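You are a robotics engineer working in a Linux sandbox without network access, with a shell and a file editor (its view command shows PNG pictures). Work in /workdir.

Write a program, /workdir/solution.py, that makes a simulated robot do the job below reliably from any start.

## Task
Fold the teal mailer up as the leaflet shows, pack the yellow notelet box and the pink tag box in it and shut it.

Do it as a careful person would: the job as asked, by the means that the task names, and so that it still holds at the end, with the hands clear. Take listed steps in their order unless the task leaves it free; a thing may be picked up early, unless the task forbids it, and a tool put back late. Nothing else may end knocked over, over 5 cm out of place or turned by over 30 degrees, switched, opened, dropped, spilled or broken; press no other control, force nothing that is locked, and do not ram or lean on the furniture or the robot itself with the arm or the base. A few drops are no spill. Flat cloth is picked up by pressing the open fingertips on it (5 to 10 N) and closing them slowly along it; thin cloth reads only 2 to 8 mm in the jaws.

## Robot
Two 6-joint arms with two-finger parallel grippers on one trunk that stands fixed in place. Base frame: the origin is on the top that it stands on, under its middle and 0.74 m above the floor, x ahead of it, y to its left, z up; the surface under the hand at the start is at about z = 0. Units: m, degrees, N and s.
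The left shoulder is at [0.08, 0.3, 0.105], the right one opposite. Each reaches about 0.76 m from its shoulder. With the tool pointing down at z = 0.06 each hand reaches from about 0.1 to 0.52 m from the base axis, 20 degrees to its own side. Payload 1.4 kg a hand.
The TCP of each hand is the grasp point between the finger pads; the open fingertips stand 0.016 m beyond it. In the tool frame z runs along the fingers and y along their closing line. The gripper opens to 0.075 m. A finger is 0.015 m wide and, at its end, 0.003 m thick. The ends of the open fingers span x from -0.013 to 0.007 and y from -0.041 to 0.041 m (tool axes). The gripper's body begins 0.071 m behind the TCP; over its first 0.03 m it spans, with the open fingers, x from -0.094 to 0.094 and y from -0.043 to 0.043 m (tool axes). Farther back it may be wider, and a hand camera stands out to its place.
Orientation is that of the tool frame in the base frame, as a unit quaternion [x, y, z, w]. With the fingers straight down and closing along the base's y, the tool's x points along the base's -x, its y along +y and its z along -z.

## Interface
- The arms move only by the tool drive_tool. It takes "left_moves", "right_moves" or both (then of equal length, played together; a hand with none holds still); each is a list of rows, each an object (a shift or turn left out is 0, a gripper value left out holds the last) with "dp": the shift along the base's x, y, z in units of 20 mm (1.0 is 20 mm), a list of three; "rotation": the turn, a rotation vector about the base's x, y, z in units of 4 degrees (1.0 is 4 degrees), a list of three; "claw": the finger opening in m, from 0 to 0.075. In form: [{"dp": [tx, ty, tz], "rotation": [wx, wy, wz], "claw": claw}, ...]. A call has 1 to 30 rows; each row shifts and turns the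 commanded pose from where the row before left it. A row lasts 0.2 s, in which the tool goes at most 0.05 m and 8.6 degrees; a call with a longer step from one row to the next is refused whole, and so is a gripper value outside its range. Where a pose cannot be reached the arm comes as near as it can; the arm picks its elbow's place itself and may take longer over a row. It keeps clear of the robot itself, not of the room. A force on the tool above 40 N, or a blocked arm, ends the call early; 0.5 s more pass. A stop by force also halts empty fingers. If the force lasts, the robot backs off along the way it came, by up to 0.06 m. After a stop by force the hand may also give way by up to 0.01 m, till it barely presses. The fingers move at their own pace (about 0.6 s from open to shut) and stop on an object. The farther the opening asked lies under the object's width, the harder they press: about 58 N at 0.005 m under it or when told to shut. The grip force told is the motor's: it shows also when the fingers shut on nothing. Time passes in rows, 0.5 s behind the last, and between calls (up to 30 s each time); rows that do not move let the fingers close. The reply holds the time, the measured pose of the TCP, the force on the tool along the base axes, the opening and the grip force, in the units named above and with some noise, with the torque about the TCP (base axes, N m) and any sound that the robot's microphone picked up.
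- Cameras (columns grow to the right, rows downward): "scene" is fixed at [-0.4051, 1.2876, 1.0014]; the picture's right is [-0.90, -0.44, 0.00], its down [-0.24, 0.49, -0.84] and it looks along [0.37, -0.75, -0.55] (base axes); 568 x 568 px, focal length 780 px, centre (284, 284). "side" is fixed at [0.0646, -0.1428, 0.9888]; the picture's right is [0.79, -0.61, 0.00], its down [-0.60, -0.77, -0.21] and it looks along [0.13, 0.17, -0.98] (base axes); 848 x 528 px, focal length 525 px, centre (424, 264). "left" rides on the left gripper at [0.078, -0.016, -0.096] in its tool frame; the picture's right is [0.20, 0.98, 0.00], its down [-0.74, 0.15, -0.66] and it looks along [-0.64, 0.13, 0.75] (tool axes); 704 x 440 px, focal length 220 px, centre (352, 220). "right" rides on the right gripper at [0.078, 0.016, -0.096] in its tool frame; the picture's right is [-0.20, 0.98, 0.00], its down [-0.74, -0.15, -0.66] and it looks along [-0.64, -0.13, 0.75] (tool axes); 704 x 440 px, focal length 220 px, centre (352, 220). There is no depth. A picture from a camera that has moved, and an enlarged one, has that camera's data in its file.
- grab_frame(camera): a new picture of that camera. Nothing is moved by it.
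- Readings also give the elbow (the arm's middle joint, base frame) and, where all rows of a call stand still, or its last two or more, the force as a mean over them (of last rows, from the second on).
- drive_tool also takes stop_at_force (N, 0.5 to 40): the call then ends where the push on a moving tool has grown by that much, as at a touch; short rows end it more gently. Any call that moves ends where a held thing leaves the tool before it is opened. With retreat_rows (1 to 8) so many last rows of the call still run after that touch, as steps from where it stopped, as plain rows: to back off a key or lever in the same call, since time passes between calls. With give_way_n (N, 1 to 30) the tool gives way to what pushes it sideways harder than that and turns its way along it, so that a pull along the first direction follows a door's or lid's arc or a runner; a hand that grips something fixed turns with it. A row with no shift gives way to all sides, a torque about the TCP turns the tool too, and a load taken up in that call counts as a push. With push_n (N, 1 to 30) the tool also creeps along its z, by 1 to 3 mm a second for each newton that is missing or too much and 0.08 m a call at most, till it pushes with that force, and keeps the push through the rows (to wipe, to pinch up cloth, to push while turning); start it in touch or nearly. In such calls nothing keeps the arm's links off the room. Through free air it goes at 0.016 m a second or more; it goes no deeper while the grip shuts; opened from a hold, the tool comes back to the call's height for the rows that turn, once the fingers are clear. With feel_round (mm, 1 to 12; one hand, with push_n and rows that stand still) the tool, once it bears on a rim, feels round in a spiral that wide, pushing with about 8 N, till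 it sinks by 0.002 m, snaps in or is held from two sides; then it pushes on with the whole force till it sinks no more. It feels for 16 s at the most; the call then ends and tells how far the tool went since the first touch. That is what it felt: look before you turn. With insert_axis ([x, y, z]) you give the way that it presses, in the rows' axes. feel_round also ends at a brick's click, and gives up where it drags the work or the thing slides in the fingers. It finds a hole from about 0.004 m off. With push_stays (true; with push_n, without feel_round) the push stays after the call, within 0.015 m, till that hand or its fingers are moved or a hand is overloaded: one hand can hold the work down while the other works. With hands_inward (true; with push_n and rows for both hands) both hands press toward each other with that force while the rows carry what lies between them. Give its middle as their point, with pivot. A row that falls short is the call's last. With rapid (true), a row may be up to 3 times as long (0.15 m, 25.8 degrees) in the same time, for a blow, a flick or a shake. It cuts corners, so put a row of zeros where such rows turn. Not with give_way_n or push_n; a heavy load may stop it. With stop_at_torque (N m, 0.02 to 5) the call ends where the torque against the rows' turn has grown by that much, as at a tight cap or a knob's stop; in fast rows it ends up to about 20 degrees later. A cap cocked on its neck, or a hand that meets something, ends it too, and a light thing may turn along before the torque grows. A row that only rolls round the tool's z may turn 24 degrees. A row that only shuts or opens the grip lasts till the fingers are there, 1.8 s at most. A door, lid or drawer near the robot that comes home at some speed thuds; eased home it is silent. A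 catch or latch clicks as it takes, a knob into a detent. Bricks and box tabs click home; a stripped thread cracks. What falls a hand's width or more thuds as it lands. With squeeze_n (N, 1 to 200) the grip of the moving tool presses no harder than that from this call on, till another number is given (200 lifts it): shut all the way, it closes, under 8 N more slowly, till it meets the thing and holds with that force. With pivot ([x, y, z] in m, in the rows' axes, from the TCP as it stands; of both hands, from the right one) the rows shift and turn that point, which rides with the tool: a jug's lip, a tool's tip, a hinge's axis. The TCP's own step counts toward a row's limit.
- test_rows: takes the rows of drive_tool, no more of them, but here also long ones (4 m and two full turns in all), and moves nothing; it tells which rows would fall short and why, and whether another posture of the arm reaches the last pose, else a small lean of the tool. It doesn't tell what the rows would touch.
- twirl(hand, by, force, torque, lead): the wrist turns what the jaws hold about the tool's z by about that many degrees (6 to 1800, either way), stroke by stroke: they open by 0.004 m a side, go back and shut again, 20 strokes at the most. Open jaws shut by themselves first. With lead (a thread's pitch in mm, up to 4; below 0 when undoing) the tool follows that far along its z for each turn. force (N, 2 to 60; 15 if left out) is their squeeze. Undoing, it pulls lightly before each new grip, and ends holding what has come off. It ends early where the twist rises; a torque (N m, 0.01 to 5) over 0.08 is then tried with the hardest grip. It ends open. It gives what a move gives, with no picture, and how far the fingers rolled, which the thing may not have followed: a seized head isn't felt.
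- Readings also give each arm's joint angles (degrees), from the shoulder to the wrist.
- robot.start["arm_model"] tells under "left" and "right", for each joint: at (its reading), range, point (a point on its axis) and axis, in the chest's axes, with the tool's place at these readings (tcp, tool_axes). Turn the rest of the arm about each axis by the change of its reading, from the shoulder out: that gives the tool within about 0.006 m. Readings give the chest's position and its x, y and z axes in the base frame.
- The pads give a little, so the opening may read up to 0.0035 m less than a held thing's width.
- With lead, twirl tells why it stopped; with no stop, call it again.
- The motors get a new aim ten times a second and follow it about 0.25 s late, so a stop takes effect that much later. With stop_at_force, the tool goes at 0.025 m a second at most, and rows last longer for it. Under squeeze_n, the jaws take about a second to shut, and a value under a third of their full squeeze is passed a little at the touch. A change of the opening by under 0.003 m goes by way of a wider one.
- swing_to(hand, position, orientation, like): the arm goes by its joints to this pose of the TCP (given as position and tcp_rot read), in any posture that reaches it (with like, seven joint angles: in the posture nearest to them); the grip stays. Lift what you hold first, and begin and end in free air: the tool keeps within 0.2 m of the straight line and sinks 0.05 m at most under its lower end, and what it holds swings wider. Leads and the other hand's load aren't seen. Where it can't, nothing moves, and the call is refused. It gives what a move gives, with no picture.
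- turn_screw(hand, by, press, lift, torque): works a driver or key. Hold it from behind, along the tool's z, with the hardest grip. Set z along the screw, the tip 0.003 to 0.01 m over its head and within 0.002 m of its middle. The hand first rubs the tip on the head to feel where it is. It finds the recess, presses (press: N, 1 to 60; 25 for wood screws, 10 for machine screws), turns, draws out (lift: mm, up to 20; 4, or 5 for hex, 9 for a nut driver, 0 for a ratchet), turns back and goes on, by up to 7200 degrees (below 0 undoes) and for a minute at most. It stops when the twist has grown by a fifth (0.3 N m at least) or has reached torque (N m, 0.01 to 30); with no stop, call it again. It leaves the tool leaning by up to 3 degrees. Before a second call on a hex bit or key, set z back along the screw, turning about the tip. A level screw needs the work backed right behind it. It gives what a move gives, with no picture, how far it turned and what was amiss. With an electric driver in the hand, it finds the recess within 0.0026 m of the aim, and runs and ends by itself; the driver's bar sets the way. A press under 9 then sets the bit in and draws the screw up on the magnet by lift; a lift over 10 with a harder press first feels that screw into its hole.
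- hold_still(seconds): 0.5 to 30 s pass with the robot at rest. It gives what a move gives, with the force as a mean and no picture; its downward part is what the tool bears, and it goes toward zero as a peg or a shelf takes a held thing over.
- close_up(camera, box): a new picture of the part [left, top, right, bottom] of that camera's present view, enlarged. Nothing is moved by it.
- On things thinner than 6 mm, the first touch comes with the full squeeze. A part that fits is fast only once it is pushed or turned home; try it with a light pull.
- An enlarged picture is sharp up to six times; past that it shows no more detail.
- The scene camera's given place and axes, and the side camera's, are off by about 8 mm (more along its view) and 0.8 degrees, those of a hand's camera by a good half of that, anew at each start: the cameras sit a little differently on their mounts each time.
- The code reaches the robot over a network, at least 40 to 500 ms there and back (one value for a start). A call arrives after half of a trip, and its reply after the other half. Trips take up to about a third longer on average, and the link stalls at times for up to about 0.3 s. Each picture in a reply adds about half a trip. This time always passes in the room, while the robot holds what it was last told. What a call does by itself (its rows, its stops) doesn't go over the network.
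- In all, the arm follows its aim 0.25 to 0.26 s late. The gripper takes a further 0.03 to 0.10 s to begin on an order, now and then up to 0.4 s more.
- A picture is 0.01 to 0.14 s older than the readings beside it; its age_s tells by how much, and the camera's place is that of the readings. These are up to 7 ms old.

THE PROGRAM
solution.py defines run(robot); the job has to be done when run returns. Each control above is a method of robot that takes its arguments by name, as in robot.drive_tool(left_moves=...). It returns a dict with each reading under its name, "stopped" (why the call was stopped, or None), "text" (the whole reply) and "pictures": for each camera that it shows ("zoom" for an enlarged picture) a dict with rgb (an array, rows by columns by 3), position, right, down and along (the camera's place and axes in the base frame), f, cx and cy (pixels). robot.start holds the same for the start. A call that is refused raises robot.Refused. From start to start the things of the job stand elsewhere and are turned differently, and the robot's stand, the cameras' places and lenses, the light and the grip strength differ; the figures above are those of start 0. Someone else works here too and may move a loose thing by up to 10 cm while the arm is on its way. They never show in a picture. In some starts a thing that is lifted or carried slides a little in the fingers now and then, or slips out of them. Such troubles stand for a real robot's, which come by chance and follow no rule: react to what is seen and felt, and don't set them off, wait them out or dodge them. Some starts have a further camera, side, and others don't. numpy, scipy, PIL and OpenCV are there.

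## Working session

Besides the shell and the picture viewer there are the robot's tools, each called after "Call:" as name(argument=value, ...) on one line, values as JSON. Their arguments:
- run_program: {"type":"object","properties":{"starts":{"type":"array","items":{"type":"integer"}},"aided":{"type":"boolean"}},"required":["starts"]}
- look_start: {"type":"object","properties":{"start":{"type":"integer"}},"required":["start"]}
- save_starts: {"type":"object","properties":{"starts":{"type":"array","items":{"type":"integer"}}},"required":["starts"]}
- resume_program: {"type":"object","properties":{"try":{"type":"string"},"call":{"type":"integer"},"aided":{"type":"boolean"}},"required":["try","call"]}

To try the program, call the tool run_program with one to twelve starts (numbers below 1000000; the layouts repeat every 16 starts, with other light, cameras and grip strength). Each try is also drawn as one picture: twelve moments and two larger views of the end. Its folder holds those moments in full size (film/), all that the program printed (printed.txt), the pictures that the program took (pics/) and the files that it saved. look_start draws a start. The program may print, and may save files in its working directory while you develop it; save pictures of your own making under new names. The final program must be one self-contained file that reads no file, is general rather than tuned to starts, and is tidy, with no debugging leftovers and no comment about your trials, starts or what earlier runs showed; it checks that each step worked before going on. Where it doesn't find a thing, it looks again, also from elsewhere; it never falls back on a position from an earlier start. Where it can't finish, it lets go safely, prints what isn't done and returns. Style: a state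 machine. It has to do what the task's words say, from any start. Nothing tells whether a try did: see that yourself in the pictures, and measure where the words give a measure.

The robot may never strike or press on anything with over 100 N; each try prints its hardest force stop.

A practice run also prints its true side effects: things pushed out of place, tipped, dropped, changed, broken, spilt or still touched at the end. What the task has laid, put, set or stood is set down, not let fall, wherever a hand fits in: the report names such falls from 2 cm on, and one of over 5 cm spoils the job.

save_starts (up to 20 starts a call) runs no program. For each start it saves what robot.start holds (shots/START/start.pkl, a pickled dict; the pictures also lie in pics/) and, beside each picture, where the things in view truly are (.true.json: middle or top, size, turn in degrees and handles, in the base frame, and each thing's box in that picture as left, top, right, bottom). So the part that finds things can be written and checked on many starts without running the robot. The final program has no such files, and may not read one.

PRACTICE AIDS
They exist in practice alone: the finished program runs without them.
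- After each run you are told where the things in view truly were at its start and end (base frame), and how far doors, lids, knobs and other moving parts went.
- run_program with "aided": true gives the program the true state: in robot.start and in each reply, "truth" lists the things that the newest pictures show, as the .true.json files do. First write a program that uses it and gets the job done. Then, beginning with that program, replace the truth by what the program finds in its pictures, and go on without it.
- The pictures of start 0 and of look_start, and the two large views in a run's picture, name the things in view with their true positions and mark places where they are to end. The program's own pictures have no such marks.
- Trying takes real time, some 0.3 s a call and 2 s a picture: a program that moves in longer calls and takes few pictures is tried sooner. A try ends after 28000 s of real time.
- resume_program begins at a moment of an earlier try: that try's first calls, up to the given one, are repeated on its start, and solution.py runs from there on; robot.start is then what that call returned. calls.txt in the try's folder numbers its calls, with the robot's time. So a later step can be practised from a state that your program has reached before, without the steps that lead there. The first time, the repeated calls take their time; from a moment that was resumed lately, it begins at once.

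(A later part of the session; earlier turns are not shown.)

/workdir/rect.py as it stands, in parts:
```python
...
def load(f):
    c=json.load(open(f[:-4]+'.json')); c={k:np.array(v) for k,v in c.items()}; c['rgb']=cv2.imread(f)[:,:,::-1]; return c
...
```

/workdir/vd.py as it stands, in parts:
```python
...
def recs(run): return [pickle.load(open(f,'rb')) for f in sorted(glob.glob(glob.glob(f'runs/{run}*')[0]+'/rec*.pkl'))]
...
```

View /workdir/v/a.png

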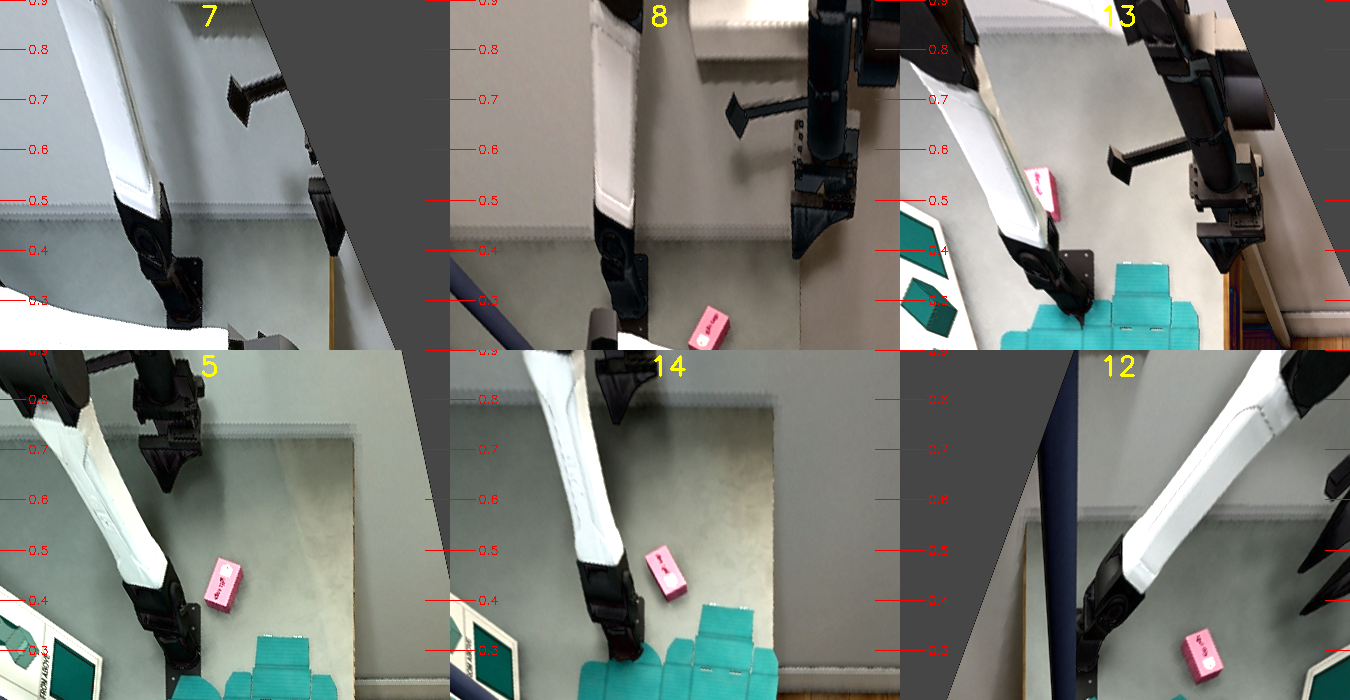

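```bash
cd /workdir; python - <<'E'
from vd import *
R=recs('069_start24'); print([(r['cam']) for r in R])
S=pickle.load(open('shots/8/start.pkl','rb')); print(list(S['pictures']))
ims=[S['pictures']['scene']['rgb'],S['pictures']['left']['rgb']]+[r['picture']['rgb'] for r in R[:4]]
ims=[np.pad(i,((0,max(0,440-i.shape[0])),(0,max(0,704-i.shape[1])),(0,0)))[:440,:704,::-1] for i in ims]
cv2.imwrite('v/a.png',np.vstack([np.hstack(ims[k:k+2]) for k in (0,2,4)]))
E
grep -n "leant" -r runs/07*/calls.txt runs/069*/calls.txt | cut -c1-200 | head -5; sed -n 322,326p runs/072_start39/calls.txt | cut -c1-250
```

```text
['left', 'left', 'left', 'left', 'right', 'right', 'right', 'right']
['scene', 'right', 'left', 'side']
322 817.4 s grab_frame
323 821.4 s drive_tool
324 825.2 s drive_tool
325 825.3 s grab_frame
326 829.1 s drive_tool
```

View /workdir/v/a.png

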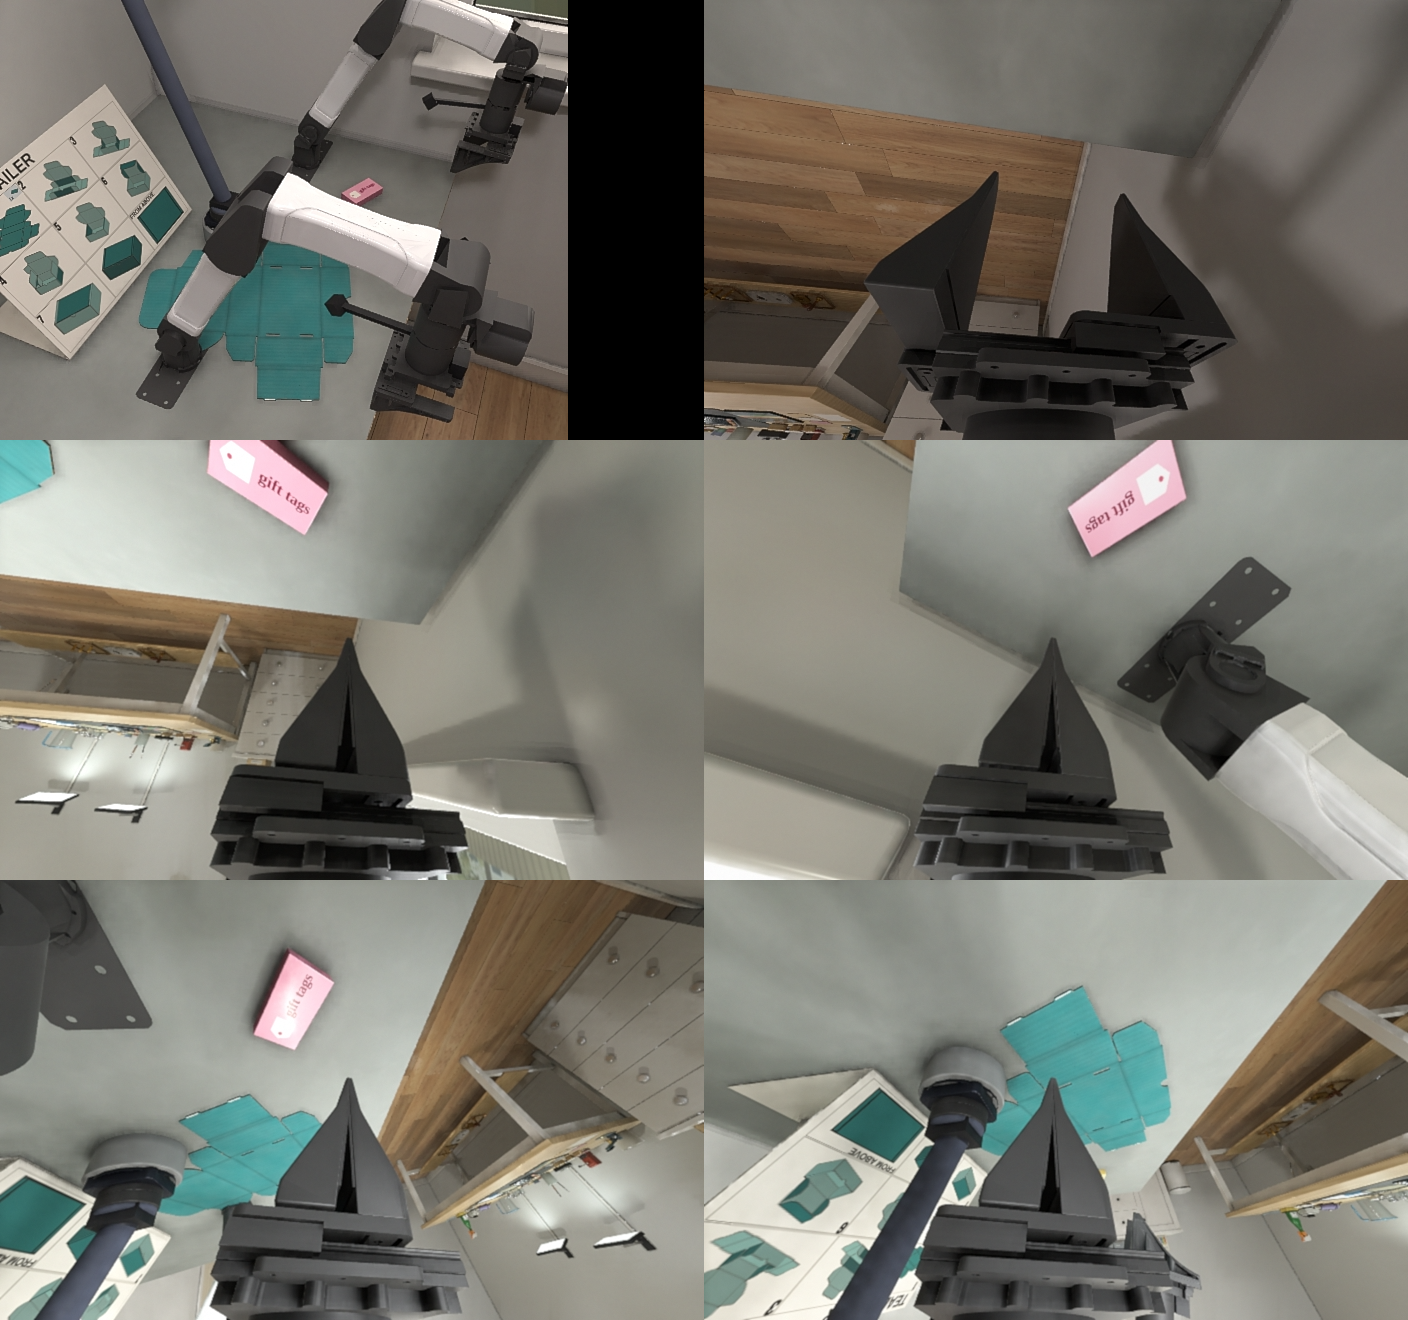

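```bash
cd /workdir && ls && wc -l src/*.py
```

```text
__pycache__
build.py
cal0.py
chk.py
d1.py
d10.py
d11.py
d2.py
d3.py
d4.py
d5.py
d6.py
d7.py
d8.py
d9.py
dev.py
dry.py
ed.py
exp_062.py
fr.py
fr2.py
geo.py
job.py
kc.sh
kin.py
lab.py
lint.py
lk.py
m.py
off.py
pics
rect.py
rr.txt
runs
shots
shp.py
solution.py
src
src_071
start0
top.py
v
vd.py
vis.py
   108 src/a_base.py
   250 src/b_arm.py
    97 src/c_mailer.py
   181 src/d_room.py
   319 src/e_sight.py
   125 src/f_hands.py
   173 src/f_look.py
   220 src/g_walls.py
    96 src/h_sides.py
   110 src/i_pack.py
   154 src/j_lid.py
   136 src/k_shove.py
   228 src/l_job.py
  2197 total
```

```bash
cd /workdir && cat src/a_base.py src/b_arm.py
```

```text
import re
from collections import Counter
from contextlib import suppress

import cv2
import numpy as np
from scipy.ndimage import map_coordinates
from scipy.optimize import least_squares
from scipy.spatial.transform import Rotation

HANDS = ("left", "right")
MM = 0.001
EX, EY, EZ = np.eye(3)


class Trouble(Exception):
    """A step could not be done."""


# ---------------------------------------------------------------- geometry

def unit(v):
    v = np.asarray(v, float)
    return v / (np.linalg.norm(v) + 1e-12)


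def spin(axis, angle):
    """Rotation about a unit axis, the angle in radians."""
    x, y, z = axis
    c, s = np.cos(angle), np.sin(angle)
    t = 1 - c
    return np.array([[t * x * x + c, t * x * y - s * z, t * x * z + s * y],
                     [t * x * y + s * z, t * y * y + c, t * y * z - s * x],
                     [t * x * z - s * y, t * y * z + s * x, t * z * z + c]])


def turn(axis, degrees):
    return spin(axis, np.radians(degrees))


def exp_rot(v):
    return spin(unit(v), np.linalg.norm(v))


def log_rot(R):
    v = 0.5 * np.array([R[2, 1] - R[1, 2], R[0, 2] - R[2, 0], R[1, 0] - R[0, 1]])
    s, c = np.linalg.norm(v), 0.5 * (np.trace(R) - 1)
    if c < -0.99:
        return Rotation.from_matrix(R).as_rotvec()
    return v if s < 1e-9 else v * np.arctan2(s, c) / s


def pose(p=(0, 0, 0), R=np.eye(3)):
    T = np.eye(4)
    T[:3, :3], T[:3, 3] = R, p
    return T


def inverse(T):
    return pose(-T[:3, :3].T @ T[:3, 3], T[:3, :3].T)


def carry(T, points):
    return np.asarray(points) @ T[:3, :3].T + T[:3, 3]


def flat_pose(x, y, yaw):
    """A pose on the table, the yaw in radians."""
    return pose((x, y, 0), spin(EZ, yaw))


def yaw_of(T):
    return np.arctan2(T[1, 0], T[0, 0])


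def gap(A, B):
    """Shift and rotation vector that lead from pose A to pose B."""
    return np.r_[B[:3, 3] - A[:3, 3], log_rot(B[:3, :3] @ A[:3, :3].T)]


def blend(A, B, share):
    g = gap(A, B) * share
    return pose(A[:3, 3] + g[:3], exp_rot(g[3:]) @ A[:3, :3])


def shifted(T, d):
    return pose(T[:3, 3] + d, T[:3, :3])


def cross(a, b):
    """Cross product over the last axis."""
    return np.stack([a[..., 1] * b[..., 2] - a[..., 2] * b[..., 1],
                     a[..., 2] * b[..., 0] - a[..., 0] * b[..., 2],
                     a[..., 0] * b[..., 1] - a[..., 1] * b[..., 0]], -1)


def camera_pose(picture):
    R = np.stack([picture["right"], picture["down"], picture["along"]], 1)
    U, _, V = np.linalg.svd(R)
    return pose(picture["position"], U @ V)


def project(picture, X):
    """Pixels of points given in the camera's frame."""
    z = np.maximum(X[..., 2], 1e-3)
    return np.stack([picture["cx"] + picture["f"] * X[..., 0] / z,
                     picture["cy"] + picture["f"] * X[..., 1] / z], -1)


# ---------------------------------------------------------------- arms

JOINTS = [0, 1, 3, 4, 5, 6]
WIDE = 0.075
TIP = 0.016                                  # fingertips beyond the TCP
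STIFFNESS = np.array([80.0, 80.0, 80.0, 10.0, 10.0, 10.0])
TIP_POINT = np.array([-0.0015, 0, TIP])
PALM_EDGE = np.array([0.006, 0, -0.071])
FRICTION = np.radians([0.55, 0.9, 1.1, 1.3, 1.25, 1.25])

# What the readings miss: joint offsets, base shift, sag, backlash and the camera's mount.
OFFSET, BASE, SAG, LASH, MOUNT = slice(0, 6), slice(6, 9), slice(9, 15), slice(15, 21), slice(21, 27)
ERROR_SPREAD = np.r_[np.radians([1.5, 1.0, 1.0, 3.0, 2.0, 2.5]), [0.012] * 3,
                     np.radians([0.001, 0.05, 0.1, 0.5, 0.5, 0.5]), np.radians([0.08] * 6),
                     [0.003] * 3, np.radians([0.5] * 3)]
ERROR_MEAN = np.r_[np.zeros(9), np.radians([0, 0.02, 0.0, 0.5, 0.6, 0.3]),
                   -np.radians([0.1, 0.03, 0.05, 0.15, 0.17, 0.25]), np.zeros(6)]


class Arm:
    """Kinematics of one arm, as read and as it truly stands."""

    load = np.zeros((0, 4))                  # balls that fill what the hand carries, in the tool's frame
    needs = -1.0                             # the opening below which it has lost what it grips

    def __init__(self, start, hand):
        model, chest = start["arm_model"][hand], np.array(start["chest position"])
        self.hand = hand
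        self.zero = np.radians(model["at"])[JOINTS]
        self.limits = np.radians(model["range"])[JOINTS]
        self.points = np.array(model["point"])[JOINTS] + chest
        self.axes = np.array([unit(a) for a in np.array(model["axis"])[JOINTS]])
        U, _, V = np.linalg.svd(np.array(model["tool_axes"]).T)
        self.tool = pose(np.array(model["tcp"]) + chest, U @ V)
        self.foot = self.points[0] * [1, 1, 0]
        self.error = ERROR_MEAN.copy()
        self.heading = np.zeros(6)           # which way each joint last went, -1 to 1
        self.command = None
        self.claw = start[hand + "_grip_width"]
        self.q = self.aim = self.zero.copy()
        self.read(start)
        self.mount = inverse(self.chain(self.q)[0]) @ camera_pose(start["pictures"][hand])

    def read(self, reply):
        h = self.hand
        q = np.radians(reply[h + "_joint angles"])[JOINTS]
        self.q = q
        self.width = reply[h + "_grip_width"]
        self.force = np.array(reply[h + "_contact_force"])

    def chain(self, q):
        """The tool's pose, and a point and the axis of each joint."""
        R, t = np.eye(3), np.zeros(3)
        points, axes = np.empty((6, 3)), np.empty((6, 3))
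        for j, angle in enumerate(q - self.zero):
            points[j], axes[j] = R @ self.points[j] + t, R @ self.axes[j]
            R = R @ spin(self.axes[j], angle)
            t = points[j] - R @ self.points[j]
        return pose(t, R) @ self.tool, points, axes

    def weight(self, q):
        """Rough gravity torque at each joint."""
        T, P, A = self.chain(q)
        centres = np.array([P[0], (P[1] + P[2]) / 2, (P[2] + P[3]) / 2, P[4], P[5], carry(T, (-0.04, 0, -0.09))])
        loads = -9.81 * np.array([0, 1.2, 1.0, 0.45, 0.4, 0.6])
        total = np.cumsum(loads[::-1])[::-1]
        lever = np.cumsum((centres * loads[:, None])[::-1], 0)[::-1] - P * total[:, None]
        return A[:, 0] * lever[:, 1] - A[:, 1] * lever[:, 0]

    def bend(self, q, heading):
        e = self.error
        return e[OFFSET] + e[SAG] * self.weight(q) + e[LASH] * heading

    def true_pose(self, q=None, heading=None):
        q = self.q if q is None else q
        heading = self.heading if heading is None else heading
        return shifted(self.chain(q + self.bend(q, heading))[0], self.error[BASE])

    def true_mount(self):
        e = self.error[MOUNT]
        return self.mount @ pose(e[:3], exp_rot(e[3:]))

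    def solve(self, goal, q):
        """Joint angles near q for a pose as read, and what is left of the miss."""
        q = q.copy()
        for _ in range(40):
            T, P, A = self.chain(q)
            miss = gap(T, goal)
            if np.abs(miss).max() < 2e-5:
                break
            J = np.vstack([cross(A, T[:3, 3] - P).T, A.T])
            step = np.linalg.solve(J.T @ J + 1e-6 * np.eye(6), J.T @ miss)
            q += step * min(1, 0.4 / np.abs(step).max())
        return q, np.abs(miss).max()

    def seed(self, goal):
        """A posture with the elbow up from which to solve for a pose."""
        wrist = carry(goal, (-0.044, 0, -0.17)) - self.foot
        return np.r_[np.arctan2(wrist[1], wrist[0]) * self.axes[0, 2], np.radians([15, 95, 55, 90, 0])]

    def reach(self, goal, q=None):
        """Readings at which the tool truly stands at the goal, and the miss."""
        q = self.seed(goal) if q is None else q + self.error[OFFSET]
        bent, miss = self.solve(shifted(goal, -self.error[BASE]), q)
        bent[5] = (bent[5] + np.pi) % (2 * np.pi) - np.pi
        return bent - self.bend(bent - self.error[OFFSET], 0), miss

    def sweep(self, first, last, speed=0.035, swivel=7.0):
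        """True poses, one a row, along which the joints turn evenly between two postures."""
        rough = [self.true_pose(q, 0) for q in np.linspace(first, last, 7)]
        steps = 6 * np.array([gap(a, b) for a, b in zip(rough, rough[1:])])
        n = int(max(np.linalg.norm(steps[:, :3], axis=1).max() / speed,
                    np.degrees(np.linalg.norm(steps[:, 3:], axis=1).max()) / swivel)) + 1
        return [self.true_pose(q, 0) for q in np.linspace(first, last, n + 1)[1:]]

    def torques(self, q, force, point=TIP_POINT):
        """Joint torques that make this point of the tool push with this force."""
        T, P, A = self.chain(q)
        return cross(A, carry(T, point) - P) @ force

    def slack(self, q):
        """Degrees to the nearest end of a joint's range."""
        return np.degrees(np.minimum(q - self.limits[:, 0], self.limits[:, 1] - q).min())


class Body:
    """Drives both arms along true poses, leading each joint by its friction."""

    def __init__(self, robot):
        self.robot = robot
        self.arms = {h: Arm(robot.start, h) for h in HANDS}
        self.reply = robot.start
        self.clicks = 0

    def take(self, reply):
        self.reply = reply
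        self.clicks += str(reply.get("heard", "")).count("click")
        for arm in self.arms.values():
            before = arm.q
            arm.read(reply)
            if arm.command is None:
                arm.heading = np.clip(arm.heading + (arm.q - before) / np.radians(0.3), -1, 1)
        return reply

    def where(self, hand):
        return self.arms[hand].true_pose()

    def swing(self, hand, goal):
        arm = self.arms[hand]
        q, _ = arm.reach(goal)
        T = arm.chain(q)[0]
        arm.command = None
        self.take(self.robot.swing_to(hand=hand, position=T[:3, 3].tolist(),
                                      orientation=Rotation.from_matrix(T[:3, :3]).as_quat().tolist(),
                                      like=np.insert(np.degrees(q), 2, 0).tolist()))
        arm.command, arm.aim = T, q

    def lead(self, hand, path, pushes, point):
        """For each true pose: the pose to command, the way the joints go and the angles they aim at."""
        arm = self.arms[hand]
        q, heading, plan = arm.q, arm.heading, []
        for T, push in zip(path, pushes):
            goal, miss = arm.reach(T, q)
            if miss > 1e-3:
                raise Trouble(f"the {hand} hand cannot reach")
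            heading = np.clip(heading + (goal - q) / np.radians(0.15), -1, 1)
            q = goal
            aim = q + (FRICTION - arm.error[LASH]) * heading + arm.torques(q, push, point) / STIFFNESS
            aim = np.clip(aim, arm.limits[:, 0] + 0.01, arm.limits[:, 1] - 0.01)
            plan.append((arm.chain(aim)[0], heading, aim))
        return plan

    def play(self, plans, claws, first):
        """Sends the plans from a step on. Returns why they ended early, or None, and the step reached."""
        rows, states, origins = {h: [] for h in plans}, {h: [] for h in plans}, []
        last = {h: self.arms[h].command for h in plans}
        for k in range(first, len(next(iter(plans.values())))):
            steps = {h: gap(last[h], plans[h][k][0]) for h in plans}
            parts = max(int(max(np.linalg.norm(s[:3]) / 0.048, np.linalg.norm(s[3:]) / 0.147)) + 1
                        for s in steps.values())
            for hand, step in steps.items():
                row = {"dp": (step[:3] / parts / 0.02).tolist(),
                       "rotation": (np.degrees(step[3:]) / parts / 4).tolist()}
                if hand in claws:
                    row["claw"] = self.arms[hand].claw = float(np.clip(claws[hand][k], 0, WIDE))
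                state = plans[hand][k]
                rows[hand] += [row] * parts
                states[hand] += [(blend(last[hand], state[0], (i + 1) / parts),) + state[1:] for i in range(parts)]
                last[hand] = state[0]
            origins += [k] * parts
        total = len(origins)
        size = -(-total // -(-total // 30))
        for row in range(0, total, size):
            reply = self.take(self.robot.drive_tool(**{h + "_moves": r[row:row + size] for h, r in rows.items()}))
            for hand in plans:
                arm = self.arms[hand]
                arm.command, arm.heading, arm.aim = states[hand][min(row + size, total) - 1]
            why = reply["stopped"] or next((f"{k}: {reply[k]}" for k in reply if "out of reach" in k), None)
            if why:
                for hand in HANDS if reply["stopped"] else plans:
                    arm = self.arms[hand]
                    arm.command, arm.aim = arm.chain(arm.q)[0], arm.q
                number = re.search(r"row (\d+)", why)
                return why, origins[min(row + int(number[1]) - 1 if number else row, total - 1)]
        return None, None

    def follow(self, paths, claws, pushes, still=0, point=TIP_POINT):
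        """Runs lists of true poses, one pose a row. Returns why it ended early, or None.

        Card that gives way between the jaws looks to the robot like a loss; then both hands go on.
        So they do after a row that falls short.
        """
        count = max(len(path) for path in paths.values()) + still

        def padded(rows):
            return list(rows) + [rows[-1]] * (count - len(rows))

        plans = {h: self.lead(h, padded(path), padded(np.atleast_2d(pushes.get(h, np.zeros(3)))), point)
                 for h, path in paths.items()}
        claws = {h: padded(np.atleast_1d(claw)) for h, claw in claws.items()}
        idle = {h: [(arm.command, arm.heading, arm.aim)] * count for h, arm in self.arms.items()
                if h not in paths and arm.command is not None}
        step = 0
        for _ in range(10):
            why, step = self.play(plans, claws, step)
            lost = [h for h, arm in self.arms.items() if arm.width < arm.needs]
            if lost:
                return f"the {lost[0]} hand lost its grip"
            if why and "out of reach" in why and step + 1 < count:
                step += 1
            elif not why or "left the tool" not in why:
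                break
            plans.update(idle)
        return why

    @staticmethod
    def line(here, goals, speed, swivel=6.0):
        """Poses along straight lines through the goals; speed in m and swivel in degrees a row."""
        path = []
        for goal in goals:
            g = gap(here, goal)
            n = int(max(np.linalg.norm(g[:3]) / speed, np.degrees(np.linalg.norm(g[3:])) / swivel)) + 1
            path += [blend(here, goal, (k + 1) / n) for k in range(n)]
            here = goal
        return path

    def picture(self, camera):
        return self.robot.grab_frame(camera=camera)["pictures"][camera]
```

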